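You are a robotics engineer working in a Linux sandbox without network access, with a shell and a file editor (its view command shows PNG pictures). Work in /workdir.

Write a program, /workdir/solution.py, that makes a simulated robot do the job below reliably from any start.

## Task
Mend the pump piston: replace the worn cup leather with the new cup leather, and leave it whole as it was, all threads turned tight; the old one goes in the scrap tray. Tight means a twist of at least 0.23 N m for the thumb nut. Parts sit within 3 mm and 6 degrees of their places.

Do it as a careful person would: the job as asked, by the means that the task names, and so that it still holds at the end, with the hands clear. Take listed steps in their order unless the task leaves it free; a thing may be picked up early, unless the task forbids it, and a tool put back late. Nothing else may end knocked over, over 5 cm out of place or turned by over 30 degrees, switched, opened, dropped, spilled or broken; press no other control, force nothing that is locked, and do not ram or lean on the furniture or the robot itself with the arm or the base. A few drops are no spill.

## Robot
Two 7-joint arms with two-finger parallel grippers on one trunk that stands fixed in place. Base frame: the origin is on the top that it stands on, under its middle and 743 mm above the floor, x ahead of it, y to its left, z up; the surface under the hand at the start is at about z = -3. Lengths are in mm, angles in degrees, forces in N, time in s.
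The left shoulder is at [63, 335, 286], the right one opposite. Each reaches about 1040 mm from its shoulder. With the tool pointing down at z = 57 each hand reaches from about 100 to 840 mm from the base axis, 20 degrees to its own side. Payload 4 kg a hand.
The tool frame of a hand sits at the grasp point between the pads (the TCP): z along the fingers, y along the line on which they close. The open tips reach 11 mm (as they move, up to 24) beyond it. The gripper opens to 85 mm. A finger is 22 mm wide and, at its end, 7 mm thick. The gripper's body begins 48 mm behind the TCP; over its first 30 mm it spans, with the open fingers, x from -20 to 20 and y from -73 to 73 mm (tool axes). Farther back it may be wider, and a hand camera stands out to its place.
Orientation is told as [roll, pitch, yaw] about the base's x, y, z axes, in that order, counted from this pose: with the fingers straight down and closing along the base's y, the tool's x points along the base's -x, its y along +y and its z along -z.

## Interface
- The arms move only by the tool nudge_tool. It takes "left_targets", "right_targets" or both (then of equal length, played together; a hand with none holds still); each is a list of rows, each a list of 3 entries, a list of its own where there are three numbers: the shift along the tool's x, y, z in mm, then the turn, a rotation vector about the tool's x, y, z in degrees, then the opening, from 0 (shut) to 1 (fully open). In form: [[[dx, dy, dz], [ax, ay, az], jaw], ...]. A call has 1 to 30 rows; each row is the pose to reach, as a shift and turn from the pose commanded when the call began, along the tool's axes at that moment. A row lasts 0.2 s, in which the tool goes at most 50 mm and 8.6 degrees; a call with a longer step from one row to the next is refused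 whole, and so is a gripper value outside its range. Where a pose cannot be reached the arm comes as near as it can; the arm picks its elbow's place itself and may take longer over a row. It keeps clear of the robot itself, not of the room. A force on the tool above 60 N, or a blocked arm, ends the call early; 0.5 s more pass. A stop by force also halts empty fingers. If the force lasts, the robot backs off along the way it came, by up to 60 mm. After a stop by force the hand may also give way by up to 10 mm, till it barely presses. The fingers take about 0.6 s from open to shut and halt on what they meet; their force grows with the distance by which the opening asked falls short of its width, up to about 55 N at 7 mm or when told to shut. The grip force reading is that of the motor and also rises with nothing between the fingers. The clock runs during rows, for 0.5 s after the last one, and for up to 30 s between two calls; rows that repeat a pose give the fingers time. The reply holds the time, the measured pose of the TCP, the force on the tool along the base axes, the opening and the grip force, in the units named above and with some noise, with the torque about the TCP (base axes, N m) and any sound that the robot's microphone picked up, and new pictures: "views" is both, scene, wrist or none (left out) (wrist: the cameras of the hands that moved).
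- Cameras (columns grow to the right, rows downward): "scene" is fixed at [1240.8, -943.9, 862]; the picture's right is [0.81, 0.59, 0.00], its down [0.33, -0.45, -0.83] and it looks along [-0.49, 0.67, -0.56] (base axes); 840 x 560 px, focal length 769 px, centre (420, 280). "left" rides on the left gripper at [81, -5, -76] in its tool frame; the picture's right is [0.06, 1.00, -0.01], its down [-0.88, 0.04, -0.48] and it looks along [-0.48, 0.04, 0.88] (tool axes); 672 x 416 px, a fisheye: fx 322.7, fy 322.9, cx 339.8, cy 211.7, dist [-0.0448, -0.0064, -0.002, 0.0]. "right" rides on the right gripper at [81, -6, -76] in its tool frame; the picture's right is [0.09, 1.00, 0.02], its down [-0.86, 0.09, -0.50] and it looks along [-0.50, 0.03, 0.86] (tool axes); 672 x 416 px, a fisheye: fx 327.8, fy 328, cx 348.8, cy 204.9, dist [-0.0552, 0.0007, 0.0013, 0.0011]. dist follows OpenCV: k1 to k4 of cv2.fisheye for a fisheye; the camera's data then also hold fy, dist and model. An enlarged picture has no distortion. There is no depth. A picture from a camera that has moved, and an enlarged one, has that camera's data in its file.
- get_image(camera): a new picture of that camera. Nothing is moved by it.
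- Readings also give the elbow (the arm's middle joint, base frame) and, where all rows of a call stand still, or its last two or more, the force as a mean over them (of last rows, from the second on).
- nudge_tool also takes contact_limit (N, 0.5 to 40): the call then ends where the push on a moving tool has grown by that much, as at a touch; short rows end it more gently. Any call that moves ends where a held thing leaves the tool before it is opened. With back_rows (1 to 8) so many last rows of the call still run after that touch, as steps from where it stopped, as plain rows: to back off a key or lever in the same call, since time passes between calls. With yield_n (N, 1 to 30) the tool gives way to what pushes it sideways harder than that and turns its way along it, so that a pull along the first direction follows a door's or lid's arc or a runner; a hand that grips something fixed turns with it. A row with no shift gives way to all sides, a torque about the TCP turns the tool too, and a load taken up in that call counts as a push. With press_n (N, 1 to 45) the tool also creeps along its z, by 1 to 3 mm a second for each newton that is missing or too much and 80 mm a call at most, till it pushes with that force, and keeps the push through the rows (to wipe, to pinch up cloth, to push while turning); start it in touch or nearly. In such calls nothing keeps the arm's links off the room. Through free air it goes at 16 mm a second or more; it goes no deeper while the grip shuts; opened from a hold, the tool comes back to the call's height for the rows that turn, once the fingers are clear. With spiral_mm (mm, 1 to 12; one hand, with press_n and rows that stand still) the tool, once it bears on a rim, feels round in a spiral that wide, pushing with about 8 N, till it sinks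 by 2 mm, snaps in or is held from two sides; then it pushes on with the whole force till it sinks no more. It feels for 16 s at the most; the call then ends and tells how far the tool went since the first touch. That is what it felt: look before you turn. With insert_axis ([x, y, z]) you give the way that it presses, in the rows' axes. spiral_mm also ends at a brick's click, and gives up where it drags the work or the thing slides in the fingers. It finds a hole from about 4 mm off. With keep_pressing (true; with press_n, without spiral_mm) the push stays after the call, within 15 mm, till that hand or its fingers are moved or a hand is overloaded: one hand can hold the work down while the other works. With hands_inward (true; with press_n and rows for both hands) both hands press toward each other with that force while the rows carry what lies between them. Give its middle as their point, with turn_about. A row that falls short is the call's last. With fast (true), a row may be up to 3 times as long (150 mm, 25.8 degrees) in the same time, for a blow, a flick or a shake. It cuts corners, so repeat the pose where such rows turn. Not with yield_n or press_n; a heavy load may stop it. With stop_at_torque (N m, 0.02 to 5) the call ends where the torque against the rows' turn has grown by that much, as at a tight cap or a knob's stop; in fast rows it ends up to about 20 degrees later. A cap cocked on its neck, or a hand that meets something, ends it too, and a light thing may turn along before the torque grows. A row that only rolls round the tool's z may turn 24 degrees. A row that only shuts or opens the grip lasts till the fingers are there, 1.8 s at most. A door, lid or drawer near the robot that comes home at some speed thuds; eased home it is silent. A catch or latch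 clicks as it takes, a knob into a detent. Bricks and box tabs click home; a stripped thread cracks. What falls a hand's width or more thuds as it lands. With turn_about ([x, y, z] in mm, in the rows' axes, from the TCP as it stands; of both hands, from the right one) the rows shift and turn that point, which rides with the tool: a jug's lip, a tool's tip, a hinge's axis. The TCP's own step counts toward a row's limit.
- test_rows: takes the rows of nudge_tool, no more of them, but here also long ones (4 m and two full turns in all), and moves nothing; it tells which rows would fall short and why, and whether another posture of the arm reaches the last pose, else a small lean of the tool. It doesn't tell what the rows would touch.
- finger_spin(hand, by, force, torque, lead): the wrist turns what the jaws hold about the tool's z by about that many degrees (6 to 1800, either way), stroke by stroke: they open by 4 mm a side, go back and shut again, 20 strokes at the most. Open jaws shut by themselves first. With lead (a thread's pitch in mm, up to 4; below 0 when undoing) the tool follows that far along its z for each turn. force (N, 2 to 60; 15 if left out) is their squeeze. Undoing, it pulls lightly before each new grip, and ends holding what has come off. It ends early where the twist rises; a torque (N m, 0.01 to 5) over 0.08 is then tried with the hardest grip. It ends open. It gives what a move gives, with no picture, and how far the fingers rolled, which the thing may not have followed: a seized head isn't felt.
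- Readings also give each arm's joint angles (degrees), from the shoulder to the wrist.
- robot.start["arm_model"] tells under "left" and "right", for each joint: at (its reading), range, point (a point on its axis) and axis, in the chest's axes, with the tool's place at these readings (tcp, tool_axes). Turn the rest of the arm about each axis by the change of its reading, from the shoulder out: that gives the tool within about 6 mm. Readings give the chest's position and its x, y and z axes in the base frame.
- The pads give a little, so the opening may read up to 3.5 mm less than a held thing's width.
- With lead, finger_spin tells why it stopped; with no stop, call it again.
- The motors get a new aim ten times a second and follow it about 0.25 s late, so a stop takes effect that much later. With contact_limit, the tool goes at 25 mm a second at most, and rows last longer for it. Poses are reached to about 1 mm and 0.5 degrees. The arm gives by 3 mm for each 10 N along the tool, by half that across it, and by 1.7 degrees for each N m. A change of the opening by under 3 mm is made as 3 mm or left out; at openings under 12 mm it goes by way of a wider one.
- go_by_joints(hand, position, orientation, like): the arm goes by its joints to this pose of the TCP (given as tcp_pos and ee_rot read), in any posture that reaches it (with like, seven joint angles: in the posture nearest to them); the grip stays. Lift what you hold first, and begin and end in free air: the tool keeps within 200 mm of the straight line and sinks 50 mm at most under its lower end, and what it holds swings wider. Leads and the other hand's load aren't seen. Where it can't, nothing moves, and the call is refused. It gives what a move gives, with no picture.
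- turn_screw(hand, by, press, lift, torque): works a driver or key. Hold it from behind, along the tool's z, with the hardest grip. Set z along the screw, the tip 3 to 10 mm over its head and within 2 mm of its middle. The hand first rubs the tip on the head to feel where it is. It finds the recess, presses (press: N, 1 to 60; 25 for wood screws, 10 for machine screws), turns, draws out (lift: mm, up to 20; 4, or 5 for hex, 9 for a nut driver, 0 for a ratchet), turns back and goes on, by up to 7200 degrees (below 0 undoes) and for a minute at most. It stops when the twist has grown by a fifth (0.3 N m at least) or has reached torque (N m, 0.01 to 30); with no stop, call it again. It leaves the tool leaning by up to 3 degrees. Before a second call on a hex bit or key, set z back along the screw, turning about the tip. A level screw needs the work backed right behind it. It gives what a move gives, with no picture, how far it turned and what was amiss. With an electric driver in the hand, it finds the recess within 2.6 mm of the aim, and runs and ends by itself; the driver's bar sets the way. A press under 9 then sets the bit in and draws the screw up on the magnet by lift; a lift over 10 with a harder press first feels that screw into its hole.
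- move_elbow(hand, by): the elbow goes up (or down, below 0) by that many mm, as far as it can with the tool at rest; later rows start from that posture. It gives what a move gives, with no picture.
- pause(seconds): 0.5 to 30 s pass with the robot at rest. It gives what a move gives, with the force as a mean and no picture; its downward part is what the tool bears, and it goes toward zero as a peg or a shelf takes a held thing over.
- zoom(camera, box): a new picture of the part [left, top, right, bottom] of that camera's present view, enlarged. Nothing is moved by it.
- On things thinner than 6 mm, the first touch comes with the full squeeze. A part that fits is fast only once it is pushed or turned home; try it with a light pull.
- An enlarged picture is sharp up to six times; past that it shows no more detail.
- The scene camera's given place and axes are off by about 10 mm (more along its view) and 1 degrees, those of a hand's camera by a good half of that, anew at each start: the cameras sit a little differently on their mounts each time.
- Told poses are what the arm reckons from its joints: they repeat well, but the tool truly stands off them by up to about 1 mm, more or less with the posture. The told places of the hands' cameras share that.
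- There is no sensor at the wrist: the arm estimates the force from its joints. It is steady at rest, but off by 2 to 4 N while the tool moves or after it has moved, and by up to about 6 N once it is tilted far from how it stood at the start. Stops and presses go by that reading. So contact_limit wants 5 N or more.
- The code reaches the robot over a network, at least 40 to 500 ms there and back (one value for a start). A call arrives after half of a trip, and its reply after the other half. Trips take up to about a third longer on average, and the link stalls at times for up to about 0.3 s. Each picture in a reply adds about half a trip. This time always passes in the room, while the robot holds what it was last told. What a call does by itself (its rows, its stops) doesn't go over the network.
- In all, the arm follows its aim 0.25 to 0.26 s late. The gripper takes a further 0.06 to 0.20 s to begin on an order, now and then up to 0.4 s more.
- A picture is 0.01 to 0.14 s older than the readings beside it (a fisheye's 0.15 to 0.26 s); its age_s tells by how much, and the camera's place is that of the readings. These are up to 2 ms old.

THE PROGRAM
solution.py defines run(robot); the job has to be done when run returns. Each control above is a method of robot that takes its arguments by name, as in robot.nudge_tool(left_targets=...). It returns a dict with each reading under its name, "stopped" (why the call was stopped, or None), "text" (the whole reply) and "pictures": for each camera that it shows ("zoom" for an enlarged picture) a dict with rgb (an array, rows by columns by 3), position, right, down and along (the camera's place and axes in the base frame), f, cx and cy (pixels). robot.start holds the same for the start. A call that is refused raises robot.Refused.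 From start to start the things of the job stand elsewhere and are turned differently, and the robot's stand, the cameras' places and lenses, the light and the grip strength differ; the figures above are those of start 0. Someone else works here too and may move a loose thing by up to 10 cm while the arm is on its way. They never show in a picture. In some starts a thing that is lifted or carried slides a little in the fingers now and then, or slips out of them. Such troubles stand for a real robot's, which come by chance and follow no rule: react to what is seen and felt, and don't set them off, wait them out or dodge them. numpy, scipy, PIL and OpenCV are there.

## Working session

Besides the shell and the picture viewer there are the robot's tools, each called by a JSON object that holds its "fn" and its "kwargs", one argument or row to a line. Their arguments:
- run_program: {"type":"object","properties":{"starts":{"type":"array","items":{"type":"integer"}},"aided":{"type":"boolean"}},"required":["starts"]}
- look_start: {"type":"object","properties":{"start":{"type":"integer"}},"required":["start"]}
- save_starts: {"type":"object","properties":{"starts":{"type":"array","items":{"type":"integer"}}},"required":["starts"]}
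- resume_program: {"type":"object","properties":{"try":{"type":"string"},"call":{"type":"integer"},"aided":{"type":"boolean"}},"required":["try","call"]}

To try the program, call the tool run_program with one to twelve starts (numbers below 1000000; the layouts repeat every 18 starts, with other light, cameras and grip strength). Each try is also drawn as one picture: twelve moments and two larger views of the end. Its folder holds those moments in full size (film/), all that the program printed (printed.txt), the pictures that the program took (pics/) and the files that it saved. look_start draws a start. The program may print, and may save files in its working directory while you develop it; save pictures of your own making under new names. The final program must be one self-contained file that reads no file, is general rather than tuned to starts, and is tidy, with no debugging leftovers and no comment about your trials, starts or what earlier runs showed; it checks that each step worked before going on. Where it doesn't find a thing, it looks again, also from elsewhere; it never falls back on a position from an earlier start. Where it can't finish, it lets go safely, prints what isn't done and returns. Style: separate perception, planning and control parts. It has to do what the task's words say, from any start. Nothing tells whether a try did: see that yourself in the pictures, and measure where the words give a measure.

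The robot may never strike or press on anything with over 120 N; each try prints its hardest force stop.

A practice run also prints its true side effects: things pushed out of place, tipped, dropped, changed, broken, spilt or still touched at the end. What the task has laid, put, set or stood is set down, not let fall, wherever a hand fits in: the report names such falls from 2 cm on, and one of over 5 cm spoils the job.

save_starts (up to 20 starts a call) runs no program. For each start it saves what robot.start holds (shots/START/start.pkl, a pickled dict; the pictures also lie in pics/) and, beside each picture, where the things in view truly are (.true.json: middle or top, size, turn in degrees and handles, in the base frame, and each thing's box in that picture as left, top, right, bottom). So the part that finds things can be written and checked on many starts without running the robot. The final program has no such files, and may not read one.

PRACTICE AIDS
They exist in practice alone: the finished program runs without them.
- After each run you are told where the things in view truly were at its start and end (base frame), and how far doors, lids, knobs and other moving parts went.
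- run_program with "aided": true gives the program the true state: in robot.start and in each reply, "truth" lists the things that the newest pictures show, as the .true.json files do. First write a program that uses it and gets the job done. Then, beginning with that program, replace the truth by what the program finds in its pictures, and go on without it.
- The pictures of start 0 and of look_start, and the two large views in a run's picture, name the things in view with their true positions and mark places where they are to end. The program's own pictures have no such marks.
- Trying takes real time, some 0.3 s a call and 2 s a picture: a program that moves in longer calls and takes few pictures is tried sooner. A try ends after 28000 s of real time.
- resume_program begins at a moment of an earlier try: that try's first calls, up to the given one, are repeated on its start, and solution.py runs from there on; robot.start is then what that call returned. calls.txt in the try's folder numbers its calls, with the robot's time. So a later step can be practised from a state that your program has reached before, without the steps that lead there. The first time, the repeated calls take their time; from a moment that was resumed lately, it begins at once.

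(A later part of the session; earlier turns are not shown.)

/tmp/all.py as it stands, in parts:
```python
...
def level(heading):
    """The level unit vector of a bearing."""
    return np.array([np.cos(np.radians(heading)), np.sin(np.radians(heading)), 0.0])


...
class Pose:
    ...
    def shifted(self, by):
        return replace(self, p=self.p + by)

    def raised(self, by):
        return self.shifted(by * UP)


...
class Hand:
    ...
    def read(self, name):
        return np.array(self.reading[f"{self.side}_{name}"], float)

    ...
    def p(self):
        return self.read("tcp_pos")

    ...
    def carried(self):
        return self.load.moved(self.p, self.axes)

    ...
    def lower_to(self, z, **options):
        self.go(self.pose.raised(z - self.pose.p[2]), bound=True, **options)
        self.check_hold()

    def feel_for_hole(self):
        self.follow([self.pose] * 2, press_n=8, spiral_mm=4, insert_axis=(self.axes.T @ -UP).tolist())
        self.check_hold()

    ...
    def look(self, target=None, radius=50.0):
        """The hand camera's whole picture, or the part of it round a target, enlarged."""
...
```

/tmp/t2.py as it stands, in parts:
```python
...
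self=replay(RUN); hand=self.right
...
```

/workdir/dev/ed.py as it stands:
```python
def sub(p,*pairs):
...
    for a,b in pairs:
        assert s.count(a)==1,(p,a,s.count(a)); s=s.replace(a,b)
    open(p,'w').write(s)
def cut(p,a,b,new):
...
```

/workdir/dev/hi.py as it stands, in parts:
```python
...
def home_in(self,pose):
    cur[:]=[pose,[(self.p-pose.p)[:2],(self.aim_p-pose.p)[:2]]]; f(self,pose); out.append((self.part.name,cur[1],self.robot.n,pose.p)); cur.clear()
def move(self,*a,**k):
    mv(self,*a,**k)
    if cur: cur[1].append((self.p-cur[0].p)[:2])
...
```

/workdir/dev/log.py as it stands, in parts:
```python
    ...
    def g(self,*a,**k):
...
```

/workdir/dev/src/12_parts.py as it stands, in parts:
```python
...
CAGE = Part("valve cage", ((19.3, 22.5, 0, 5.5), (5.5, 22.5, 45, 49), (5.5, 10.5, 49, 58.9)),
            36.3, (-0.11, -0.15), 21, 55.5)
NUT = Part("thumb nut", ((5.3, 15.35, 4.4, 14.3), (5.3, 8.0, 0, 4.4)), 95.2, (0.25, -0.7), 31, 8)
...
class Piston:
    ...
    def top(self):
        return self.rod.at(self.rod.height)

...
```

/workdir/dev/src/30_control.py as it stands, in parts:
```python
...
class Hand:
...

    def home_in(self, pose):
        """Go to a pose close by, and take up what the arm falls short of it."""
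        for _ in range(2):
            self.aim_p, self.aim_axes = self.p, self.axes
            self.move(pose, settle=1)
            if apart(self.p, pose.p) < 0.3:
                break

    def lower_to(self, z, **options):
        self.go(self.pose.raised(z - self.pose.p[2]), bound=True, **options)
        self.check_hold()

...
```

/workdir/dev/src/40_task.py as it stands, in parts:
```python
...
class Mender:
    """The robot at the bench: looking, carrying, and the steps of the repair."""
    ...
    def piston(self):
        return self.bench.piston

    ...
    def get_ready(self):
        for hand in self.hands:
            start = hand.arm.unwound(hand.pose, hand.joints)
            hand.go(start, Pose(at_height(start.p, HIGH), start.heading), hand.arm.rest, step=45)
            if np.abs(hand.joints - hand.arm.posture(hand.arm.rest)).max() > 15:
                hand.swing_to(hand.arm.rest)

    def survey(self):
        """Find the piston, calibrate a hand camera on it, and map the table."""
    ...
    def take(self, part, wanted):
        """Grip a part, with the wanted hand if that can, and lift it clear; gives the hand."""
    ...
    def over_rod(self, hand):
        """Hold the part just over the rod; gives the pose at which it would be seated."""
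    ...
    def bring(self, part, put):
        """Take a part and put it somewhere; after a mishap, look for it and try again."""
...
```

```bash
cd /workdir && cat dev/src/40_task.py
```

```text
# ======================================================================================
# The job
# ======================================================================================

PITCH = 1.45        # of the rod's thread, at scale 1
TIGHT = 0.35        # N m; 0.23 is asked for
TRIES = 16          # grips for one step
MOST_MISHAPS = 7    # in one step
SURE = 0.68         # evidence for a part that ends the search
DOUBTFUL = 0.55     # the least that counts if the search finds nothing better


class Mender:
    """The robot at the bench: looking, carrying, and the steps of the repair."""

    def __init__(self, robot):
        self.robot = robot
        self.hands = self.right, self.left = Hand(robot, "right"), Hand(robot, "left")
        self.body = robot_cloud([hand.arm for hand in self.hands])
        self.main = self.right      # the hand whose camera is calibrated
        self.bench = None
        self.parting = None         # while the holder's way has to stay free
        self.bars_at_first = self.bars = 0.0
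        self.first_looks = {}       # for each lookout pose, the view from there before the work
        self.mishaps = 0            # with the part in hand

    @property
    def piston(self):
        return self.bench.piston

    @property
    def scale(self):
        return self.piston.scale

    # ---------------------------------------------------------------- moving about

    def other(self, hand):
        return self.left if hand is self.right else self.right

    def obstacles(self, hand, later=False, **options):
        """What a hand has to keep off: now, or later when the other hand is at rest."""
        other = self.other(hand)
        things = [bench_cloud(self.bench, **options)] if self.bench else []
        return np.vstack([self.body, resting_cloud(other.arm) if later else other.cloud, *things])

    def way_to(self, hand, goal):
        """A free way to a goal, direct or through the rest pose; None if there is none."""
        arm, cloud = hand.arm, self.obstacles(hand)
        start, goal = arm.unwound(hand.pose, hand.joints), arm.unwound(goal)
        for stops in (start, goal), (start, arm.rest, goal):
            legs = [route(arm, a, b, hand.boxes, cloud, hand.part is not None) for a, b in zip(stops, stops[1:])]
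            if all(legs):
                return sum(legs, [])
        return None

    def travel(self, hand, goal):
        if not hand.part:
            hand.raise_elbow()
        way = self.way_to(hand, goal)
        if way is None:
            raise Trouble(f"the {hand.side} hand has no free way")
        hand.move(*way, step=45, turn_step=8.4, settle=1)

    def rest(self, hand):
        if np.linalg.norm(hand.p - hand.arm.rest.p) > 20:
            self.travel(hand, hand.arm.rest)

    def choose(self, hand, poses, lift, at, liked=None):
        """The best of some poses for working at a place."""
        pose = roomiest(hand.arm, poses, lift, hand.boxes, self.obstacles(hand, but=at), liked)
        if pose is None:
            raise Trouble(f"the {hand.side} hand has no room or reach there")
        return pose

    # ---------------------------------------------------------------- looking

    def visits(self, poses):
        """Take the main hand to each of the poses that is free, in turn."""
        hand = self.main
        self.rest(self.other(hand))
        for pose in poses:
            if hand.arm.reaches(pose) and gap(pose, hand.boxes, self.obstacles(hand)) > 15 and self.way_to(hand, pose):
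                self.travel(hand, pose)
                yield pose

    def wide_views(self, targets, height, turns=(0, -90, 90)):
        """Pictures of some places from above, each taken into the bench's map."""
        for turned, target in itertools.product(turns, targets):
            for _ in self.visits([lookout(self.main.arm, target, turned, height)]):
                view = self.main.look()
                self.bench.take_in(view)
                yield view

    def all_round(self, radius):
        return [self.piston.foot + radius * level(angle) for angle in range(0, 360, 60)]

    def get_ready(self):
        for hand in self.hands:
            start = hand.arm.unwound(hand.pose, hand.joints)
            hand.go(start, Pose(at_height(start.p, HIGH), start.heading), hand.arm.rest, step=45)
            if np.abs(hand.joints - hand.arm.posture(hand.arm.rest)).max() > 15:
                hand.swing_to(hand.arm.rest)

    def survey(self):
        """Find the piston, calibrate a hand camera on it, and map the table."""
        scene = View.of(self.robot.get_image(camera="scene")["pictures"]["scene"])
        for guess in likely_pistons(scene, Piston(np.array([400.0, 0.0, -3.0])), 550)[:4]:
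            sightings, looks = self.look_from_afar(guess)
            if len(sightings) >= 2:
                break
        else:
            raise Trouble("the piston is not to be seen")
        error, piston = calibrated(sightings, finely=False)
        self.bench = Bench(piston, [view.corrected(error) for _, view in looks])
        near = self.look_from_near()
        self.main.camera_error, piston = calibrated(sightings + near)
        self.first_looks = {pose: view.corrected(self.main.camera_error) for pose, view in looks}
        self.bench = Bench(piston, self.first_looks.values())
        sidelong = [view.corrected(self.main.camera_error) for view, _ in near if apart(view.eye, piston.foot) > 60]
        bars = [bar_in(view.past(piston.seated(NUT)), piston.seated(CAGE)) for view in sidelong]
        self.bars_at_first = self.bars = quarter_mean([bar for bar in bars if bar is not None])
        self.find_tray(self.bench.tray or tray_in(scene, guess))
        self.find(NEW)

    def look_from_afar(self, guess):
        """Sightings of the piston near a guess, and wide views, from high up on all sides."""
        sightings, looks = [], []
        able = [hand for hand in self.hands if apart(guess.foot, hand.arm.shoulder) > 280
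                and hand.arm.reaches(Pose(guess.foot + 40 * UP, hand.arm.azimuth(guess.foot)))]
        self.main = (able or self.hands)[0]
        poses = [lookout(self.main.arm, guess.foot, turned, HIGH) for turned in (-135, -45, 45, 135, 90, 0, -90)]
        for pose in self.visits(poses):
            looks.append((pose, self.main.look()))
            view = self.main.look(guess.top - 30 * UP, 110)
            sightings += [(view, seen) for seen in [piston_in(view, guess, 60)] if seen]
            if len(looks) >= 4 and len(sightings) != 1:
                break
        return sightings, looks

    def look_from_near(self):
        """Sightings of the piston from as near as the hand will work on it."""
        hand, sightings = self.main, []
        poses = [Pose(self.piston.top, hand.arm.azimuth(self.piston.foot) + turned * hand.arm.sense, tilt)
                 for turned, tilt in ((110, 0), (80, 40), (0, 0), (-100, 0), (-80, 40), (-50, 0), (50, 0))]
        for _ in self.visits(pose.shifted(-30 * pose.axes[:, 2]) for pose in poses):
            view = hand.look(self.piston.top - 20 * UP)
            sightings += [(view, seen) for seen in [piston_in(view, self.piston, 20)] if seen]
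            if len(sightings) == 4:
                break
        if len(sightings) < 3:
            raise Trouble("the piston does not show clearly from near")
        return sightings

    def find_tray(self, guess):
        known = self.bench.tray
        for targets in [guess.p] if guess else [], self.all_round(260):
            for _ in self.wide_views(targets, 330):
                if self.bench.tray is not known:
                    return
        raise Trouble("the scrap tray is not to be seen")

    def find(self, part):
        """Look for a part where it was last, on the rod, and all over the table, till it shows beyond doubt."""
        last = None if self.bench.on_rod(part) else self.bench.places.get(part)
        self.bench.places.pop(part, None)
        if self.mishaps and not last and self.seen_on_rod(part):
            return self.bench.places[part]
        tried, best = [], Sighting()
        for guess, credit in self.guesses(part, last):
            if credit or all(apart(guess.middle, other) > 15 for other in tried):
                tried.append(guess.middle)
                seen = self.look_at(part, guess)
                if seen.evidence + credit > best.evidence:
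                    best = replace(seen, evidence=seen.evidence + credit)
                if best.evidence > SURE:
                    break
        if best.evidence < DOUBTFUL:
            raise Trouble(f"the {part.name} is not to be seen")
        self.note(part, best.solid, best.view)
        return best.solid

    def guesses(self, part, last):
        """Places for a part, each with the credit it earns: its last, those that have changed, those of its outline."""
        if last:
            yield last, 0.05
        self.main.opening = FULL_OPENING
        poses = self.visits(self.first_looks if last or self.mishaps else ())
        pairs = [(self.first_looks[pose], self.main.look()) for pose in poses]
        spots = self.bench.changed_spots(pairs, part) if len(pairs) > 1 else ()
        for spot, credit in zip(spots, (0.15, 0.08, 0.05, 0.05, 0.05)):
            yield part.solid(at_height(spot, self.piston.table), self.scale), credit
        for view in self.wide_views([self.piston.foot, *self.all_round(170)], 240, turns=(0, -90)):
            for guess in self.bench.likely_places(view, part)[:2]:
                yield guess, 0.0

    def look_at(self, part, guess):
        """What a close look shows of a part near a guess, however it lies."""
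        views = self.close_views(part, guess)
        first = next(views, None)
        if first is None:
            return Sighting()
        if guess.lean < 1 and not self.mishaps:
            solid = part_in(first, part, guess, 12, 2)
            if solid and clearness(first, solid) > 0.7 and lead_over_flipped(first, part, solid) > 0.05:
                return Sighting(1.0, solid, first)
        floors = self.bench.floors(guess.middle, 30)
        return fallen_part_in([first, *views], part, guess, floors, self.bench.places.values())

    def close_views(self, part, guess):
        """Enlarged pictures of a guessed place from close by, the second at right angles to the first."""
        hand, liked = self.main, None
        self.rest(self.other(hand))
        hand.opening = self.scale * part.width + part.spread
        cloud = self.obstacles(hand)
        options = close_lookouts(guess.middle, guess.height / 2 + (90 if self.mishaps else 60))
        cover = [self.piston.stand, self.piston.rod, *self.bench.places.values()]
        for _ in range(2):
            free = (roomiest(hand.arm, poses, 30, hand.boxes, cloud, liked) for poses in options)
            pose = next(filter(None, free), None)
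            if pose is None:
                return
            self.travel(hand, pose)
            liked = pose.heading + 90
            yield hand.look(guess.middle, max(guess.radius, guess.height / 2) + 30).past(*cover)

    def note(self, part, solid, view):
        """Note where a part is seen, and the bearing of the cage's bars if it may have been turned."""
        self.bench.place(part, solid)
        bar = bar_in(view, solid) if part is CAGE and solid.lean < 1 else None
        if bar is not None and abs(wrap(bar - self.bars, 90)) > 4.5:
            self.bars = bar

    def seen_on_rod(self, part):
        """Look at the rod from two sides, and note the part if it is there."""
        hand, rod, seated = self.main, self.piston.rod, self.piston.seated(part)
        hand.opening = max(hand.opening, 50)
        azimuth = hand.arm.azimuth(rod.foot)
        for _ in self.visits(Pose(self.piston.top + 45 * UP, azimuth + turned) for turned in (0, 90)):
            view = hand.look(seated.middle).past(rod)
            solid = part_in(view, part, seated, 2, 8)
            if solid and apart(solid.foot, rod.foot) < 4 and clearness(view, solid) > 0.58:
                self.note(part, solid, view)
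                return True
        return False

    # ---------------------------------------------------------------- taking

    def take(self, part, wanted):
        """Grip a part, with the wanted hand if that can, and lift it clear; gives the hand."""
        solid, on_rod = self.bench.places[part], self.bench.on_rod(part)
        if part is FOLLOWER and on_rod and self.bench.on_rod(WORN):
            return self.part_from_leather()
        lift = self.piston.top[2] - solid.foot[2] + 15 if on_rod else 35
        liked = self.main.pose.heading + 90 + 50 * self.mishaps if self.mishaps or not (on_rod or part.tilt) else None
        for hand in wanted, self.other(wanted):
            cloud = self.obstacles(hand, later=True, but=solid.middle)
            for grips in grip_choices(part, solid, self.scale)[:1 if on_rod else None]:
                for pose in ranked(hand.arm, grips.poses, lift, hand_boxes(grips.opening), cloud, liked):
                    self.rest(self.other(hand))
                    self.grip(hand, part, grips, pose, lift)
                    if part is NUT and on_rod:
                        self.unscrew(hand)
                    self.lift_clear(hand)
                    return hand
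        raise Trouble("no hand has room to grip it")

    def grip(self, hand, part, grips, pose, lift):
        hand.opening, width = grips.opening, grips.width
        self.travel(hand, pose.raised(lift))
        hand.move(pose.raised(25), step=20)
        hand.go(pose, step=5, settle=1, contact_limit=8)
        if hand.p[2] > pose.p[2] + 3:
            raise Trouble("the fingers met something on their way down")
        hand.set_opening(width - part.squeeze)
        closed = hand.width
        if not (hand.squeezes and -7.5 < closed - width < 2.5):
            hand.set_opening(grips.opening)
            raise Trouble(f"the fingers closed to {closed:.0f} mm instead of {width:.0f}")
        hand.part, hand.load = part, in_tool(part, self.bench.places.pop(part), hand.p, hand.axes)
        self.bars -= hand.pose.heading * (part is CAGE)

    def lift_clear(self, hand):
        foot = hand.carried.foot
        rise = self.piston.top[2] + 15 - foot[2] if apart(foot, self.piston.foot) < 15 else 25
        hand.move(hand.pose.raised(max(rise, 0)), step=8, settle=1)

    def unscrew(self, hand):
        """Turn the gripped nut stroke by stroke, till a light pull brings it along."""
        middle, pose = hand.arm.azimuth(hand.p), hand.pose
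        for _ in range(20):
            hand.set_opening(self.scale * NUT.width + 9)
            hand.spin(middle, -120, pose.p[2])
            hand.set_opening(0)
            pose = pose.raised(self.scale * PITCH * 240 / 360)
            hand.spin(middle, 120, pose.p[2], stop_at_torque=1.2, bound=True)
            if not hand.grips:
                raise Trouble("the nut left the fingers")
            if hand.carried.foot[2] > self.piston.top[2] - 6.5 * self.scale and hand.comes_along(3):
                return
        raise Trouble("the nut does not come off")

    def part_from_leather(self):
        """Draw the follower out of the worn leather with the left hand while the right holds that back."""
        holder, puller = self.right, self.left
        plan = self.plan_parting()
        self.rest(puller)
        holder.opening = 80
        self.rest(holder)
        holder.swing_to(plan.way[0], bend=-1)
        holder.move(*plan.way[1:], settle=1)
        grips = upright_grips(FOLLOWER, self.bench.places[FOLLOWER], self.scale, 0)
        self.grip(puller, FOLLOWER, grips, plan.pull, self.scale * 80 + 15)
        for squeeze in (WORN.squeeze, 12, 16):
            puller.move(replace(puller.pose, p=at_height(puller.p, plan.pull.p[2] + plan.LIFT)), step=5, settle=1)
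            holder.go(plan.hold, step=5, contact_limit=10)
            if np.linalg.norm(holder.p - plan.hold.p) > 5:
                raise Trouble("the holding hand met something")
            holder.set_opening(self.scale * WORN.width - squeeze)
            clung = holder.grips
            puller.move(puller.pose.raised(25), step=3, settle=2, bound=True)
            parted = holder.grips or not clung
            if holder.grips:
                holder.go(plan.lowered, step=5, contact_limit=10)
            holder.set_opening(80)
            holder.move(plan.way[-1], step=15)
            if parted:
                self.lift_clear(puller)
                return puller
        raise Trouble("the worn leather does not come off the follower")

    def plan_parting(self):
        cloud = np.vstack([self.body, bench_cloud(self.bench, but=self.piston.foot, past_edge=False)])
        self.parting = planned_parting(self.right.arm, self.left.arm, self.piston, cloud)
        return self.parting

    def is_holder(self, hand):
        return self.parting and hand is self.right and hand.pose.tilt > 65

    def withdraw_holder(self):
        """Take the right hand back up the holder's way, if it is there, and straighten its wrist."""
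        holder = self.right
        if self.is_holder(holder):
            holder.set_opening(80)
            holder.move(self.parting.way[-1], step=15)
            self.rest(self.left)
            holder.move(*self.parting.way[::-1])
            holder.swing_to(holder.arm.rest)

    # ---------------------------------------------------------------- putting

    def park(self, hand):
        """Set the held part down on a free spot, upright if it can be, so that it is easy to take again."""
        pose = next(itertools.chain(self.parkings(hand, easy=1), self.parkings(hand, easy=4)), None)
        if pose is None:
            raise Trouble("there is no free spot on the table")
        self.set_down(hand, pose, 25, 14)

    def parkings(self, hand, easy):
        """Poses for setting the held part down where one of so many of the most useful grips is free."""
        part, load, taker = hand.part, hand.load, self.hand_for(hand.part)
        cloud, later = self.obstacles(hand), self.obstacles(taker, later=True)
        for spot in parking_spots(self.bench, load, cloud, hand.p):
            if self.parting and self.parting.room(cloud_of(part.solid(spot, self.scale))) < 20:
                continue
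            poses = placings(load, spot, resting_tilt(part, load))
            for pose in ranked(hand.arm, poses, 25, hand.boxes, cloud, hand.pose.heading):
                solid = settled(load.moved(pose.p, pose.axes))
                free = (roomiest(taker.arm, grips.poses, 60, hand_boxes(grips.opening), later)
                        for grips in grip_choices(part, solid, self.scale)[:easy])
                if any(free) and self.way_to(hand, pose.raised(25)):
                    yield pose
                if abs(solid.axis[2]) == 1:
                    break

    def set_down(self, hand, pose, lift, leeway, spread=14):
        """Come down to a pose by touch and let go, unless the part lands too high."""
        self.travel(hand, pose.raised(lift))
        if not hand.go(pose.raised(6), step=5, contact_limit=8):
            hand.go(pose.raised(-7), step=2, contact_limit=6)
        hand.check_hold()
        if hand.p[2] > pose.p[2] + leeway:
            raise Trouble("something is in the way under it")
        self.release(hand, lift + 10, spread)

    def release(self, hand, lift, spread):
        part, solid = hand.part, hand.carried
        self.bars += hand.pose.heading * (part is CAGE)
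        hand.set_opening(hand.width + spread)
        hand.part = hand.load = None
        self.bench.place(part, settled(solid))
        hand.move(hand.pose.raised(lift), step=15)

    def scrap(self, hand):
        """Lay the held leather in the tray, and see that it lies there."""
        tray = self.bench.tray
        poses = placings(hand.load, tray.p, resting_tilt(WORN, hand.load))
        crosswise = tray.heading + 90 * (tray.size[0] > tray.size[1])
        self.set_down(hand, self.choose(hand, poses, 55, tray.p, crosswise), 45, 16, spread=7)
        self.find_tray(tray)
        guess = self.bench.places[WORN]
        solid = part_in(self.main.look(guess.middle, 80), WORN, guess, 25, 6)
        if not self.bench.in_tray(solid or self.find(WORN)):
            raise Trouble("it does not lie in the tray")

    def over_rod(self, hand):
        """Hold the part just over the rod; gives the pose at which it would be seated."""
        seated, headings = self.piston.seated(hand.part), HEADINGS
        if hand.part is CAGE:
            headings = self.bars_at_first - self.bars + np.arange(0, 360, 90)
        drop = self.piston.top[2] - seated.foot[2]
        poses = placings(hand.load, seated.foot, upright_tilt(hand.load), headings)
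        pose = self.choose(hand, poses, drop + 15, seated.foot)
        self.travel(hand, pose.raised(drop + 15))
        self.check_load(hand)
        hand.home_in(pose.raised(drop + 5))
        return pose

    def check_load(self, hand):
        """See that the held part is upright and has not slid in the fingers; after mishaps, touch tells the latter."""
        expected = hand.carried
        view = hand.look(expected.middle, expected.radius + 25)
        seen = part_in(view, hand.part, expected, 5, 4)
        if lead_over_flipped(view, hand.part, seen or expected) < -0.15:
            hand.load = hand.load.pointing(-hand.load.axis)
            raise Trouble("it is held upside down")
        slid = seen is None or np.linalg.norm(np.cross(seen.foot - expected.foot, unit(expected.middle - view.eye))) > 3
        if slid and self.mishaps < 2:
            raise Trouble("it has slid in the fingers")

    def thread(self, hand):
        """Slide the held part down the rod onto its seat, and see that it sits there."""
        part = hand.part
        seat = self.over_rod(hand).p[2]
        above = hand.p[2]
        hand.lower_to(seat - 6, step=4, contact_limit=10)
        if hand.p[2] > seat + 8:
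            hand.feel_for_hole()
            hand.lower_to(seat - 6, step=4, contact_limit=10)
        if hand.p[2] > seat + 8:
            raise Trouble("it does not go down the rod")
        self.release(hand, max(above - hand.p[2], 0) + 12, part.spread)
        self.check_seated(part)

    def check_seated(self, part):
        if not (self.seen_on_rod(part) and self.bench.is_seated(part)):
            raise Trouble("it does not show on its seat")
        if not self.is_turned_right(part):
            raise Trouble("it is not turned as it was")

    def is_turned_right(self, part):
        return part is not CAGE or abs(wrap(self.bars - self.bars_at_first, 90)) < 5

    def screw_on(self, hand):
        """Start the held nut on its thread, run it down and tighten it."""
        seat = self.over_rod(hand).p[2]
        above, middle, pitch = hand.p[2], hand.arm.azimuth(hand.p), self.scale * PITCH
        hand.lower_to(seat, step=2, contact_limit=6)
        if hand.p[2] > above - 7:
            hand.feel_for_hole()
        z = hand.p[2] - 1
        for _ in range(6):
            z -= pitch * (wrap(hand.pose.heading - middle) + 120) / 360
            hand.spin(middle, -120, z, stop_at_torque=0.5, bound=True)
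            hand.check_hold()
            hand.set_opening(self.scale * NUT.width + 9)
            hand.spin(middle, 120, z)
            hand.set_opening(0)
        tight = any(hand.tightens(pitch, TIGHT) for _ in range(4))
        self.release(hand, 35, NUT.spread)
        if not tight:
            raise Trouble("it does not get tight")
        self.check_seated(NUT)

    # ---------------------------------------------------------------- the steps

    def bring(self, part, put):
        """Take a part and put it somewhere; after a mishap, look for it and try again."""
        self.mishaps = dealt_with = 0
        for _ in range(TRIES):
            try:
                if self.mishaps > dealt_with:
                    self.free_hands()
                    dealt_with = self.mishaps
                if part is WORN:
                    self.find_tray(self.bench.tray)
                if self.mishaps or not self.bench.on_rod(part):
                    self.find(part)
                if self.fell_into_place(part, put):
                    return
                wanted = self.hand_for(part)
                hand = self.take(part, wanted)
                done = is_ready(part, hand.load, self.scale) and (hand is wanted or put == self.park)
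                (put if done else self.park)(hand)
                self.withdraw_holder()
                if done:
                    return
            except (Trouble, self.robot.Refused) as trouble:
                print(f"{part.name}: {trouble}")
                self.mishaps += 1
                if self.mishaps == MOST_MISHAPS:
                    break
        raise Trouble(f"the tries with the {part.name} failed")

    def fell_into_place(self, part, put):
        """Whether a part that got away lies where it is to go."""
        if put == self.scrap:
            return self.mishaps > 2 and self.bench.in_tray(self.bench.places[part])
        return put == self.thread and self.bench.is_seated(part) and (self.is_turned_right(part) or self.mishaps > 2)

    def hand_for(self, part):
        """The hand that is to take a part to its final place."""
        poses = upright_grips(WORN, WORN.solid(self.bench.tray.p, self.scale), self.scale, WORN.tilt).poses
        if part is WORN and not roomiest(self.main.arm, poses, 55, hand_boxes(70), self.body):
            return self.other(self.main)
        return self.main

    def free_hands(self):
        """Stand what a hand still holds on the table, and draw empty fingers up out of the work."""
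        for hand in self.hands[::-1]:
            if self.is_holder(hand):
                continue
            if hand.part and hand.grips:
                try:
                    self.lift_clear(hand)
                    self.park(hand)
                except Trouble:
                    if hand.grips:
                        hand.lower_to(self.piston.table, step=4, contact_limit=8)
            hand.part = hand.load = None
            if hand.squeezes:
                hand.set_opening(max(hand.width, 20) + 10)
            clear = self.piston.top[2] + 45 if apart(hand.p, self.piston.foot) < 30 else self.piston.table + 75
            if hand.p[2] < clear:
                hand.go(hand.pose.raised(clear - hand.p[2]), step=15)
            if not self.way_to(hand, hand.arm.rest):
                hand.go(hand.arm.drawn_in(Pose(at_height(hand.p, HIGH), hand.pose.heading)), contact_limit=12)
                hand.swing_to(hand.arm.rest)
        self.withdraw_holder()

    def mend(self):
        """Do the repair; gives what is left undone, and why."""
        steps = [(f"take off the {part.name}", part, self.park) for part in STACK[::-1]]
        steps += [("lay the worn cup leather in the scrap tray", WORN, self.scrap)]
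        steps += [(f"fit the {part.name}", part, self.thread) for part in (NEW, *STACK[:-1])]
        steps += [("screw the thumb nut tight", NUT, self.screw_on)]
        try:
            self.get_ready()
            self.survey()
            self.plan_parting()
            while steps:
                _, part, put = steps[0]
                self.bring(part, put)
                steps.pop(0)
                if part is FOLLOWER:
                    self.parting = None
        except (Trouble, self.robot.Refused) as trouble:
            print(f"Stopped: {trouble}. Not done: {'; '.join(name for name, _, _ in steps)}.")
        else:
            print("The piston is mended.")
        self.stand_back()

    def stand_back(self):
        for _ in range(3):
            try:
                if self.bench:
                    self.free_hands()
                for hand in self.hands:
                    self.rest(hand)
                return
            except (Trouble, self.robot.Refused) as trouble:
                print(f"The hands are not at rest: {trouble}.")


def run(robot):
    Mender(robot).mend()
```

```bash
cd /workdir && cat dev/cagetest.py && cat dev/mk.sh && cat dev/ed.py && ls runs 2>/dev/null | tail -5; ls; sed -n 1,80p dev/src/12_parts.py
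```

```text
def _mend(self):
    self.get_ready(); self.survey(); self.bring(NUT,self.park)
    hand=self.take(CAGE,self.main); g=np.random.default_rng(int(self.piston.foot[0]*10))
    pose=self.over_rod(hand); top=hand.pose; T=self.robot.T; z0=T['valve rubber']['centre'][2]
    for k in range(36):
        d=(2.5,3,3.5)[k%3]; off=d*level(g.uniform(0,360))
        P=replace(top,heading=top.heading+g.uniform(-25,25)).shifted(off)
        hand.move(P); hand.home_in(P)
        hand.lower_to(pose.p[2]-6,step=4,contact_limit=10); a=hand.p-pose.p; ft=hand.carried.foot-self.piston.foot; b=None
        if a[2]>8:
            hand.feel_for_hole(); b=hand.p-pose.p
            for lim in (10,18,28,40):
                if hand.p[2]>pose.p[2]+8: hand.lower_to(pose.p[2]-2,step=2,contact_limit=lim); print('#T push',lim,hand.p-pose.p)
        c=hand.p[2]-pose.p[2]
        hand.move(hand.pose.raised(top.p[2]+10-hand.p[2]),step=8); hand.look(hand.carried.foot,60)
        dz=T['valve rubber']['centre'][2]-z0
        if b is not None or dz>2: print('#T',k,d,'first',a,'foot',ft[:2],'spiral',b,'end %.0f'%c,'rubber %.0f'%dz,'yaw',wrap(T['valve cage']['yaw']-T['valve rubber']['yaw'],90))
        if dz>5: break
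Mender.mend=_mend
#!/bin/bash
cd /workdir; cat dev/src/*.py dev/spy.py "$@" > solution.py; python -c "import runpy;runpy.run_path('solution.py')['run']"
def sub(p,*pairs):
    p='/workdir/dev/src/'+p.removesuffix('.py')+'.py'; s=open(p).read()
    for a,b in pairs:
        assert s.count(a)==1,(p,a,s.count(a)); s=s.replace(a,b)
    open(p,'w').write(s)
def cut(p,a,b,new):
    p='/workdir/dev/src/'+p.removesuffix('.py')+'.py'; s=open(p).read(); i=s.index(a); j=s.index(b,i+1) if b else len(s); open(p,'w').write(s[:i]+new+s[j:])
028_start110
028_start18
029_start100
029_start101
029_start18
__pycache__
dev
mont.py
pics
runs
shots
solution.py
start0
@dataclass(frozen=True, eq=False)
class Part:
    """A part of the piston at scale 1."""
    name: str
    tubes: tuple
    seat: float                    # height of its foot over the table when it is on the rod
    hue: tuple
    width: float                   # where it is gripped
    pinch: float                   # height over its foot at which it is gripped
    tilt: float = 0.0              # of the tool, so that the palm passes the rod
    spread: float = 16.0           # how far over its width the fingers open
    squeeze: float = FULL_OPENING  # how far under its width the fingers are told to go
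    side: float = 90.0             # the lean of its axis when it lies on its side
    either_way: bool = False       # whether it may end with either face up

    def solid(self, foot, scale, axis=UP):
        return Solid(scale * np.array(self.tubes), foot, axis)

    def shows_as(self, view, solid):
        return clearness(view, solid) > 0.45 and self.likeness(hue_of(view, solid)) > 0.4

    def likeness(self, hues):
        """How well hues fit the part, from 0 to 1."""
        return np.nan_to_num(np.exp(-(np.linalg.norm(hues - self.hue, axis=-1) / 0.55) ** 4))


WORN = Part("worn cup leather", ((24.7, 27.3, 0, 16.4), (5.4, 26.3, -0.2, 3.6), (5.4, 23.6, 3.3, 3.9)),
            26.8, (0.08, -0.07), 55, 9, tilt=40, spread=22, squeeze=8, either_way=True)
NEW = replace(WORN, name="new cup leather", hue=(0.4, -0.55), either_way=False)
FOLLOWER = Part("brass follower", ((5.4, 22.5, 0, 5.8), (5.4, 13.45, 5.8, 23)), 30.5, (0.25, -0.7), 27, 19,
                spread=11, side=118)
RUBBER = Part("valve rubber", ((5.6, 17.25, 0, 7.7),), 53.5, (0.75, 0.0), 34.5, 7, squeeze=5, either_way=True)
WEIGHT = Part("valve weight", ((5.7, 12.4, 0, 12.3),), 61.3, (0.1, -0.05), 25, 7.5, either_way=True)
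CAGE = Part("valve cage", ((19.3, 22.5, 0, 5.5), (5.5, 22.5, 45, 49), (5.5, 10.5, 49, 58.9)),
            36.3, (-0.11, -0.15), 21, 55.5)
NUT = Part("thumb nut", ((5.3, 15.35, 4.4, 14.3), (5.3, 8.0, 0, 4.4)), 95.2, (0.25, -0.7), 31, 8)
STACK = (FOLLOWER, RUBBER, WEIGHT, CAGE, NUT)
BAR = 22  # the angle that a bar of the cage spans


@dataclass(frozen=True, eq=False)
class Piston:
    """Where the rod's axis meets the table, the piston's scale, and how far the nut is from tight."""
    foot: np.ndarray
    scale: float = 1.03
    slack: float = 1.0

    @property
    def table(self):
        return self.foot[2]

    @property
    def rod(self):
        return Solid(self.scale * np.array([(0, 4.8, 26.8, 109.5)]), self.foot, UP)

    @property
    def stand(self):
        return Solid(self.scale * np.array([(0, 23, 0, 26.8)]), self.foot, UP)

    @property
    def top(self):
        return self.rod.at(self.rod.height)

    def seated(self, part):
        return part.solid(self.foot + UP * (self.scale * part.seat + self.slack * (part is NUT)), self.scale)

    def outside(self):
        """What shows of the whole piston, as one solid: nut, cage roof and the leather's wall."""
        tubes = [np.add(part.tubes[k], [0, 0, part.seat, part.seat]) for part, k in ((NUT, 0), (CAGE, 1), (WORN, 0))]
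        return Solid(self.scale * np.array(tubes), self.foot, UP)


def part_in(view, part, guess, reach, rise, lean=0.01):
    """A part's solid where an enlarged picture shows it near a guess, or None."""
    solid = located(view, guess, reach, rise, lean)
    return solid if part.shows_as(view, solid) else None


def lead_over_flipped(view, part, solid):
    """How much more clearly a picture shows a part just so than the other way up."""
```

```bash
cd /workdir && sed -n 1,140p dev/src/10_perception.py; cat dev/log.py | head -80; cat dev/drop.py
```

```text
# ======================================================================================
# Perception
# ======================================================================================

@dataclass(frozen=True, eq=False)
class View:
    """A picture with its camera, the hand (TCP, axes, opening) that it rides on, and solids in the way."""
    picture: dict
    eye: np.ndarray
    axes: np.ndarray
    hand: tuple = None
    cover: tuple = ()

    @staticmethod
    def of(picture, hand=None):
        axes = np.column_stack([picture[name] for name in ("right", "down", "along")])
        return View(picture, np.array(picture["position"], float), axes, hand)

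    def corrected(self, error):
        """The view with its camera shifted and turned along the camera's own axes."""
        return replace(self, eye=self.eye + self.axes @ error[:3], axes=self.axes @ turn(error[3:]))

    def past(self, *solids):
        """The view, with these solids known to hide what is behind them."""
        return replace(self, cover=solids)

    def coarsened(self, p, pixels_per_mm):
        """The view with its picture shrunk to so many pixels a millimetre at a place."""
        lens, by = self.picture, pixels_per_mm / self.pixels_per_mm(p)
        if by >= 1:
            return self
        rgb = cv2.resize(lens["rgb"], None, fx=by, fy=by, interpolation=cv2.INTER_AREA)
        return replace(self, picture=dict(lens, rgb=rgb, f=by * lens["f"], fy=by * lens.get("fy", lens["f"]),
                                          cx=by * (lens["cx"] + 0.5) - 0.5, cy=by * (lens["cy"] + 0.5) - 0.5))

    def project(self, points):
        lens, q = self.picture, (points - self.eye) @ self.axes
        if lens.get("model") == "fisheye":
            off = np.hypot(q[..., 0], q[..., 1]) + 1e-9
            angle = np.minimum(np.arctan2(off, q[..., 2]), 1.6)
            gain = angle * np.polyval([*lens["dist"][::-1], 1], angle ** 2) / off
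        else:
            gain = 1 / np.maximum(q[..., 2], 1.0)
        return q[..., :2] * gain[..., None] * [lens["f"], lens.get("fy", lens["f"])] + [lens["cx"], lens["cy"]]

    def pixels_per_mm(self, p):
        return self.picture["f"] / np.linalg.norm(p - self.eye)

    @property
    def size(self):
        return np.array(self.picture["rgb"].shape[1::-1])

    def shows(self, points):
        """Which points lie in the picture, and neither behind the fingers nor behind its cover."""
        pixels = self.project(points)
        shown = ((pixels > 2) & (pixels < self.size - 3)).all(-1)
        for solid in self.cover:
            shown &= ~solid.hides(points, self.eye)
        if self.hand is not None:
            p, axes, opening = self.hand
            eye, ways = (self.eye - p) @ axes, (points - self.eye) @ axes + 1e-9
            for box in finger_boxes(opening):
                ends = (box - eye) / ways[..., None, :]
                shown &= ends.min(-2).max(-1) > np.minimum(ends.max(-2).min(-1), 1)
        return shown

    def lookup(self, image, points):
        pixels = np.clip(np.rint(self.project(points)), 0, self.size - 1).astype(int)
        return image[pixels[..., 1], pixels[..., 0]]

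    @cached_property
    def tones(self):
        """The picture on a log scale, on which contrast does not hang on the light."""
        return cv2.GaussianBlur(np.log(np.float32(self.picture["rgb"]) + 12), (0, 0), 1.0)

    @cached_property
    def edges(self):
        """Per pixel a complex number: its size tells how clear an edge is, its angle is twice the edge normal's."""
        slope = cv2.Scharr(self.tones, -1, 1, 0) / 32 + 1j * cv2.Scharr(self.tones, -1, 0, 1) / 32
        power = (np.abs(slope) ** 2).sum(-1)
        return (slope ** 2).sum(-1) / (power + 4 * np.median(power) + 2e-4)

    def normals(self, points, tangents):
        along = unit(self.project(points + 0.1 * tangents) - self.project(points))
        return along[:, ::-1] * [1, -1]

    def edge_fit(self, points, normals):
        """How clearly an edge runs through each point, across its normal in the picture."""
        return (self.lookup(self.edges, points) * (normals[:, 0] - 1j * normals[:, 1]) ** 2).real


@dataclass(frozen=True, eq=False)
class Solid:
    """Tubes on a common axis; each row holds inner radius, outer radius, low end and high end."""
    tubes: np.ndarray
    foot: np.ndarray
    axis: np.ndarray

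    @property
    def radius(self):
        return self.tubes[:, 1].max()

    @property
    def height(self):
        return self.tubes[:, 3].max()

    def at(self, height):
        return self.foot + height * self.axis

    @property
    def middle(self):
        return self.at((self.tubes[:, 2].min() + self.height) / 2)

    @property
    def lean(self):
        return angle_between(self.axis, UP)

    @property
    def lowest(self):
        return self.foot[2] + (self.tubes[:, 2:] * self.axis[2] - self.tubes[:, [1]] * np.hypot(*self.axis[:2])).min()

    def pointing(self, axis):
        """The solid turned about its middle onto another axis."""
        turned = replace(self, axis=axis)
        return turned.moved(self.middle - turned.middle)

    def resting(self, p):
        """The solid with its middle over a point and its lowest point at that height."""
        return self.moved(p - at_height(self.middle, self.lowest))

    def moved(self, shift, rotation=np.eye(3), about=np.zeros(3)):
        return Solid(self.tubes, about + shift + rotation @ (self.foot - about), rotation @ self.axis)

    def outline(self, eye, spacing, silhouette=False):
        """Points and tangents of the rims and flanks seen from a place: all, or those against the background."""
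        first, second = across(self.axis)
        to_eye = np.array([first, second]) @ (eye - self.foot)
        points, tangents = [], []
        for inner, outer, low, high in self.tubes:
            for radius, height in itertools.product((inner, outer), (low, high)):


def _wrap(name):
    f=getattr(Mender,name)
    def g(self,*a,**k):
        part=next((x for x in a if isinstance(x,Part)),None) or next((x.part for x in a if isinstance(x,Hand)),None)
        old=self.robot.tag; self.robot.tag=name+' '+(part.name if part else ''); print('#>',self.robot.tag,'call',self.robot.n,'cpu',int(time.process_time()))
        try: r=f(self,*a,**k)
        finally: self.robot.tag=old
        def err(s):
            t=self.robot.T.get(part.name)
            return t and 'err %s yaw %s tilt %s/%.0f'%(s.middle-t['centre'],t['yaw'],t['tilt'],s.lean)
        if name=='look_at': print('#< look_at',part.name,'ev %.2f'%r.evidence,'guess',a[1].middle[:2],r.solid and r.solid.middle,r.solid and err(r.solid))
        if name=='seen_on_rod': print('#<',name,part.name,r,r and self.bench.places[part].foot,r and err(self.bench.places[part]),r and name=='seen_on_rod' and self.bench.places[part].foot-self.piston.seated(part).foot)
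        if name=='check_load': print('#< load',part.name,'seen-exp',r and r.foot-a[0].carried.foot,'exp-true',err(a[0].carried))
        if name=='survey': print('#< survey',self.main.side,self.piston,self.main.camera_error,self.bench.tray,self.bars)
        return r
    setattr(Mender,name,g)
for _n in 'survey look_from_afar look_from_near find_tray find look_at seen_on_rod grip unscrew part_from_leather park scrap check_load thread screw_on bring free_hands'.split():
    if hasattr(Mender,_n): _wrap(_n)
_part_in=part_in
def part_in(view,part,guess,*a,**k):
    r=_part_in(view,part,guess,*a,**k); s=r or located(view,guess,*a,**k)
    print('#  part_in',part.name,'OK' if r else 'NO',s.foot-guess.foot,'clear %.2f'%clearness(view,s),'hue','%.2f %.2f'%tuple(hue_of(view,s)),'lean %.0f'%angle_between(s.axis,guess.axis))
    return r
def run(robot):
    import traceback,builtins
    said=[]
    def pr(*a,**k):
        if len(a)==1 and isinstance(a[0],str) and a[0][:1] not in '# .': said.append(a[0][:130]); builtins.print('#!',*a)
        else: builtins.print(*a,**k)
    globals()['print']=pr
    try: Mender(Spy(robot)).mend()
    except Exception: builtins.print(traceback.format_exc()); said.append(traceback.format_exc()[-400:])
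    builtins.print('\n'*1500); builtins.print(' | '.join(said)[-400:])


# Development harness: lets parts fall on purpose, so that the recovery can be tested.
_travel=Mender.travel; _dropped=[]; _rng=[]
def _dtravel(self,hand,goal):
    if not _rng: _rng.append(np.random.default_rng(int(abs(self.robot.start['right_tcp_pos'][0])*10+self.robot.start['pictures']['scene']['f']*100)+SEED))
    g=_rng[0]; part=hand.part
    if part and not self.mishaps and len(_dropped)<DROPS and max(goal.p[2],hand.p[2])>110 and g.random()<CHANCE.get(part.name,.25):
        _dropped.append(part); top=goal if goal.p[2]>hand.p[2] else hand.pose; low=hand.pose if top is goal else goal
        way=level(bearing(low.p-top.p)); P=top.shifted(way*g.uniform(0,110))
        _travel(self,hand,P)
        for _ in range(20):
            Q=replace(P.raised(g.uniform(10,50)),tilt=g.uniform(-50,64))
            if hand.arm.reaches(Q) and hand.arm.follows(subdivided([P,Q],30)) and gap(Q,hand.boxes,self.obstacles(hand))>10: hand.move(P.raised(Q.p[2]-P.p[2]),Q); break
        print('#DROP',part.name,'%.0f'%apart(hand.p,self.piston.foot),'lean %.0f'%hand.carried.lean); hand.set_opening(80); hand.go(hand.pose.raised(15),replace(hand.pose.raised(15),tilt=P.tilt)); hand.set_opening(0); hand.check_hold()
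    _travel(self,hand,goal)
Mender.travel=_dtravel
SEED,DROPS,CHANCE=1,4,{'thumb nut':.4,'valve cage':.3,'brass follower':.4,'new cup leather':.8,'worn cup leather':.5}
MOST_MISHAPS=4
```

```bash
cd /workdir && for r in runs/027* runs/028* runs/029*; do echo == $r; grep '^#T' $r/printed.txt | grep -v push | cut -c1-170; done
```

```text
== runs/027_start101
== runs/027_start106
== runs/027_start109
== runs/028_start101
#T 0 0 first [ 0.1  0.3 -0.1] foot [-0.1  0.4] spiral None end -0 rubber 0 yaw 15.0
#T 1 1 first [ 0.1 -0.1 -0.1] foot [-0.1  0.2] spiral None end -0 rubber 0 yaw 2.0
#T 2 1.5 first [ 0.1  0.2 -0.1] foot [0.2 0.6] spiral None end -0 rubber 0 yaw -8.0
#T 3 2 first [ 0.8  0.5 24.6] foot [0.8 0.5] spiral [ 0.6 -1.   0.1] end 0 rubber 0 yaw 0.0
#T 4 1.5 first [ 1.  -0.3  0. ] foot [ 1.  -0.2] spiral None end 0 rubber 0 yaw -25.0
#T 5 2 first [0.7 0.7 0.1] foot [0.9 0.6] spiral None end 0 rubber 0 yaw 22.0
#T 6 2.5 first [ 2.1 -0.2 25.4] foot [ 1.8 -0. ] spiral [ 1.   0.5 -0.1] end -0 rubber 0 yaw 21.0
#T 7 0 first [ 0.3 -0.2 -0.2] foot [0.2 0.1] spiral None end -0 rubber 0 yaw -17.0
#T 8 1 first [-0.1 -0.3 -0.2] foot [ 0.3 -0.3] spiral None end -0 rubber 0 yaw -25.0
#T 9 1.5 first [ 0.9 -0.4  0. ] foot [ 0.6 -0.2] spiral None end 0 rubber 0 yaw 14.0
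#T 10 2 first [ 0.1 -0.1  0. ] foot [ 0.3 -0.2] spiral None end 0 rubber 0 yaw -14.0
#T 11 1.5 first [-0.2 -0.2  0. ] foot [ 0.1 -0.3] spiral None end 0 rubber 0 yaw 15.0
#T 12 2 first [ 2.5  2.  26.6] foot [2.  2.2] spiral [0.9 0.2 0. ] end 0 rubber 0 yaw -13.0
#T 13 2.5 first [ 0.4  1.3 25.1] foot [0.3 0.8] spiral [ 0.7  0.2 -0.1] end -0 rubber 0 yaw 0.0
== runs/028_start104
#T 0 0 first [-0.9  0.4 -0.2] foot [-1.   0.3] spiral None end -0 rubber 0 yaw 1.0
#T 1 1 first [ 0.  -0.2 -0.1] foot [-0.3 -0.6] spiral None end -0 rubber 0 yaw 16.0
#T 2 1.5 first [ 0.3 -0.4 -0.2] foot [ 0.1 -0.6] spiral None end -0 rubber 0 yaw -11.0
#T 3 2 first [-1.   0.5 -0.4] foot [-0.8  0.3] spiral None end -0 rubber 0 yaw -21.0
#T 4 1.5 first [ 0.2 -0.2 -0.1] foot [0.3 0.3] spiral None end -0 rubber 0 yaw -5.0
#T 5 2 first [ 0.3 -0.  -0.2] foot [0.1 0. ] spiral None end -0 rubber 0 yaw -2.0
#T 6 2.5 first [ 1.8 -2.5 30.3] foot [ 2.1 -2.6] spiral [-0.4  1.  -0.3] end -0 rubber 0 yaw 24.0
#T 7 0 first [ 0.2  0.2 -0.3] foot [0.5 0.1] spiral None end -0 rubber 0 yaw -17.0
#T 8 1 first [ 0.5  0.1 -0.3] foot [ 0.9 -0. ] spiral None end -0 rubber 0 yaw 4.0
#T 9 1.5 first [ 0.2 -0.1 -0.5] foot [ 0.4 -0.6] spiral None end -1 rubber 0 yaw 9.0
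#T 10 2 first [-0.7  0.9 -0.5] foot [-0.5  0.8] spiral None end -1 rubber 0 yaw 6.0
#T 11 1.5 first [ 0.4 -0.3 -0.3] foot [ 0.3 -0. ] spiral None end -0 rubber 0 yaw -20.0
#T 12 2 first [ 0.  -0.6 -0.3] foot [ 0.1 -0.3] spiral None end -0 rubber 0 yaw -15.0
#T 13 2.5 first [-0.2 -0.5 -0.4] foot [ 0.2 -0.4] spiral None end -0 rubber 0 yaw -5.0
== runs/028_start110
#T 0 0 first [ 0.9 -0.4 -0. ] foot [ 1.  -0.3] spiral None end -0 rubber 0 yaw -15.0
#T 1 1 first [ 0.4 -0.8 -0. ] foot [ 0.3 -1.1] spiral None end -0 rubber 0 yaw -14.0
#T 2 1.5 first [0.9 0.  0.1] foot [1.  0.6] spiral None end 0 rubber 0 yaw 21.0
#T 3 2 first [ 0.9 -0.2  0.1] foot [0.8 0. ] spiral None end 0 rubber 0 yaw 24.0
#T 4 1.5 first [ 0.3  0.6 -0. ] foot [0.8 0.3] spiral None end -0 rubber 0 yaw -10.0
#T 5 2 first [-0.2 -0.5 -0.2] foot [ 0.1 -0. ] spiral None end -0 rubber 0 yaw 22.0
#T 6 2.5 first [0.2 0.4 0.1] foot [0.1 0.2] spiral None end 0 rubber 0 yaw -18.0
#T 7 0 first [ 0.4  0.6 -0.2] foot [0.2 0.5] spiral None end -0 rubber 0 yaw -23.0
#T 8 1 first [-0.4  0.1 -0.4] foot [-0.4  0.1] spiral None end -0 rubber 0 yaw -21.0
#T 9 1.5 first [-0.2  0.3 -0.3] foot [0.4 0.6] spiral None end -0 rubber 0 yaw -1.0
#T 10 2 first [ 0.4 -1.  -0.1] foot [ 0.5 -0.6] spiral None end -0 rubber 0 yaw 20.0
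#T 11 1.5 first [ 0.2 -0.7 -0. ] foot [ 0.1 -0.7] spiral None end -0 rubber 0 yaw 17.0
#T 12 2 first [ 0.7  0.2 -0. ] foot [1.1 0.3] spiral None end -0 rubber 0 yaw -9.0
#T 13 2.5 first [ 0.9 -0.5 -0.1] foot [ 0.8 -0.8] spiral None end -0 rubber 0 yaw -21.0
== runs/028_start18
#T 0 0 first [-0.3  0.1 -0.2] foot [-0.2  0.2] spiral None end -0 rubber 0 yaw -2.0
#T 1 1 first [ 0.4 -0.4 -0.2] foot [ 0.6 -0.5] spiral None end -0 rubber 0 yaw -11.0
#T 2 1.5 first [ 0.3  0.6 -0.4] foot [0.6 0.4] spiral None end -0 rubber 0 yaw 4.0
#T 3 2 first [ 0.   0.8 -0.2] foot [0.2 0.7] spiral None end -0 rubber 0 yaw 12.0
#T 4 1.5 first [ 0.4 -0.4 -0.2] foot [ 0.2 -0.9] spiral None end -0 rubber 0 yaw -14.0
#T 5 2 first [-0.5 -0.1 -0.1] foot [-0.2 -0.2] spiral None end -0 rubber 0 yaw 5.0
#T 6 2.5 first [-0.6 -0.2 -0. ] foot [-0.5  0.2] spiral None end -0 rubber 0 yaw 16.0
#T 7 0 first [ 0.2  0.4 -0.3] foot [0.1 0.3] spiral None end -0 rubber 0 yaw -8.0
#T 8 1 first [-0.5  0.1 -0.3] foot [-0.5 -0.3] spiral None end -0 rubber 0 yaw 23.0
#T 9 1.5 first [-0.6  0.1 -0.4] foot [-0.6  0. ] spiral None end -0 rubber 0 yaw -16.0
#T 10 2 first [ 0.4 -0.1 -0.3] foot [ 0.3 -0.3] spiral None end -0 rubber 0 yaw -3.0
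#T 11 1.5 first [ 0.5  0.8 24.6] foot [0.6 0.2] spiral [-0.5 -0.7 -0.3] end -0 rubber 0 yaw -2.0
#T 12 2 first [ 2.   1.2 26.4] foot [1.6 1.5] spiral [ 0.9  0.2 21.5] end 21 rubber 66 yaw -24.0
== runs/029_start100
#T 0 2.5 first [ 1.7  0.6 26.3] foot [2.1 0.7] spiral [ 0.9 -0.2  0.1] end 0 rubber 0 yaw 25.0
#T 1 3 first [-1.7  2.7 27.2] foot [-1.8  2.5] spiral [0.  0.2 0.1] end 0 rubber 0 yaw 16.0
#T 2 3.5 first [ 1.6 -3.  27.1] foot [ 2.1 -2.7] spiral [ 0.7 -0.6  0.1] end 0 rubber 0 yaw 3.0
#T 7 3 first [-1.8  2.6 27.1] foot [-1.4  2.3] spiral [0.5 0.2 0. ] end 0 rubber 0 yaw -15.0
#T 8 3.5 first [ 2.4 -2.1 27.1] foot [ 2.5 -2.2] spiral [0.2 0.2 0. ] end 0 rubber 0 yaw 3.0
#T 10 3 first [ 2.4  1.2 27.1] foot [2.6 1.4] spiral [ 0.6 -0.1 -0.1] end -0 rubber 0 yaw 5.0
#T 14 3.5 first [ 3.8 -2.  27. ] foot [ 4.  -1.8] spiral [ 0.4 -0.1 18.2] end 0 rubber 70 yaw -6.0
== runs/029_start101
#T 0 2.5 first [ 0.1 -0.6 -0.1] foot [ 0.1 -0.1] spiral None end -0 rubber 67 yaw 12.0
== runs/029_start18
#T 0 2.5 first [ 1.5  2.1 27.5] foot [1.7 2.8] spiral [-0.1 -0.5  0.4] end 0 rubber 0 yaw -1.0
#T 1 3 first [-0.6 -0.8 22.5] foot [-0.2 -0.4] spiral [ 0.2 -0.2 22.5] end 21 rubber 44 yaw -18.0
```

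```bash
cd /workdir && python - <<'E'
exec(open('dev/ed.py').read())
cut('30_control','    def home_in(self, pose):','    def lower_to(','')
sub('40_task',("        hand.home_in(pose.raised(drop + 5))\n","        hand.move(pose.raised(drop + 5), step=5, settle=1)\n"),
("""        hand.lower_to(seat - 6, step=4, contact_limit=10)
        if hand.p[2] > seat + 8:
            hand.feel_for_hole()
            hand.lower_to(seat - 6, step=4, contact_limit=10)
""","""        hand.lower_to(seat - 6, step=2.5, contact_limit=7)
        if hand.p[2] > seat + 8:
            hand.feel_for_hole()
            hand.lower_to(seat - 6, step=2.5, contact_limit=10)
"""))
E
cat > dev/cagetest.py <<'E'


def _mend(self):
    self.get_ready(); self.survey(); self.bring(NUT,self.park)
    hand=self.take(CAGE,self.main); g=np.random.default_rng(int(self.piston.foot[0]*10))
    pose=self.over_rod(hand); top=hand.pose; T=self.robot.T; z0=T['valve rubber']['centre'][2]
    for k in range(36):
        d=(1.5,2,2.5)[k%3]; off=d*level(g.uniform(0,360))
        P=replace(top,heading=top.heading+g.uniform(-25,25)).shifted(off)
        hand.move(P.raised(10),settle=1); hand.move(P,step=5,settle=1); e=hand.p-P.p
        hand.lower_to(pose.p[2]-6,step=2.5,contact_limit=7); a=hand.p-pose.p; ft=hand.carried.foot-self.piston.foot; b=None
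        if a[2]>8:
            hand.move(top,step=5,settle=1); hand.lower_to(pose.p[2]-6,step=2.5,contact_limit=7); b=hand.p-pose.p
        c=hand.p[2]-pose.p[2]
        hand.move(hand.pose.raised(top.p[2]+10-hand.p[2]),step=8); hand.look(hand.carried.foot,60)
        dz=T['valve rubber']['centre'][2]-z0
        print('#T' if b is not None or dz>2 else '#U',k,d,'e',e,'first',a,'foot',ft[:2],'again',b,'end %.0f'%c,'rubber %.0f'%dz)
        if dz>5: break
Mender.mend=_mend
E
dev/mk.sh dev/log.py dev/cagetest.py
```

```text
(no output)
```

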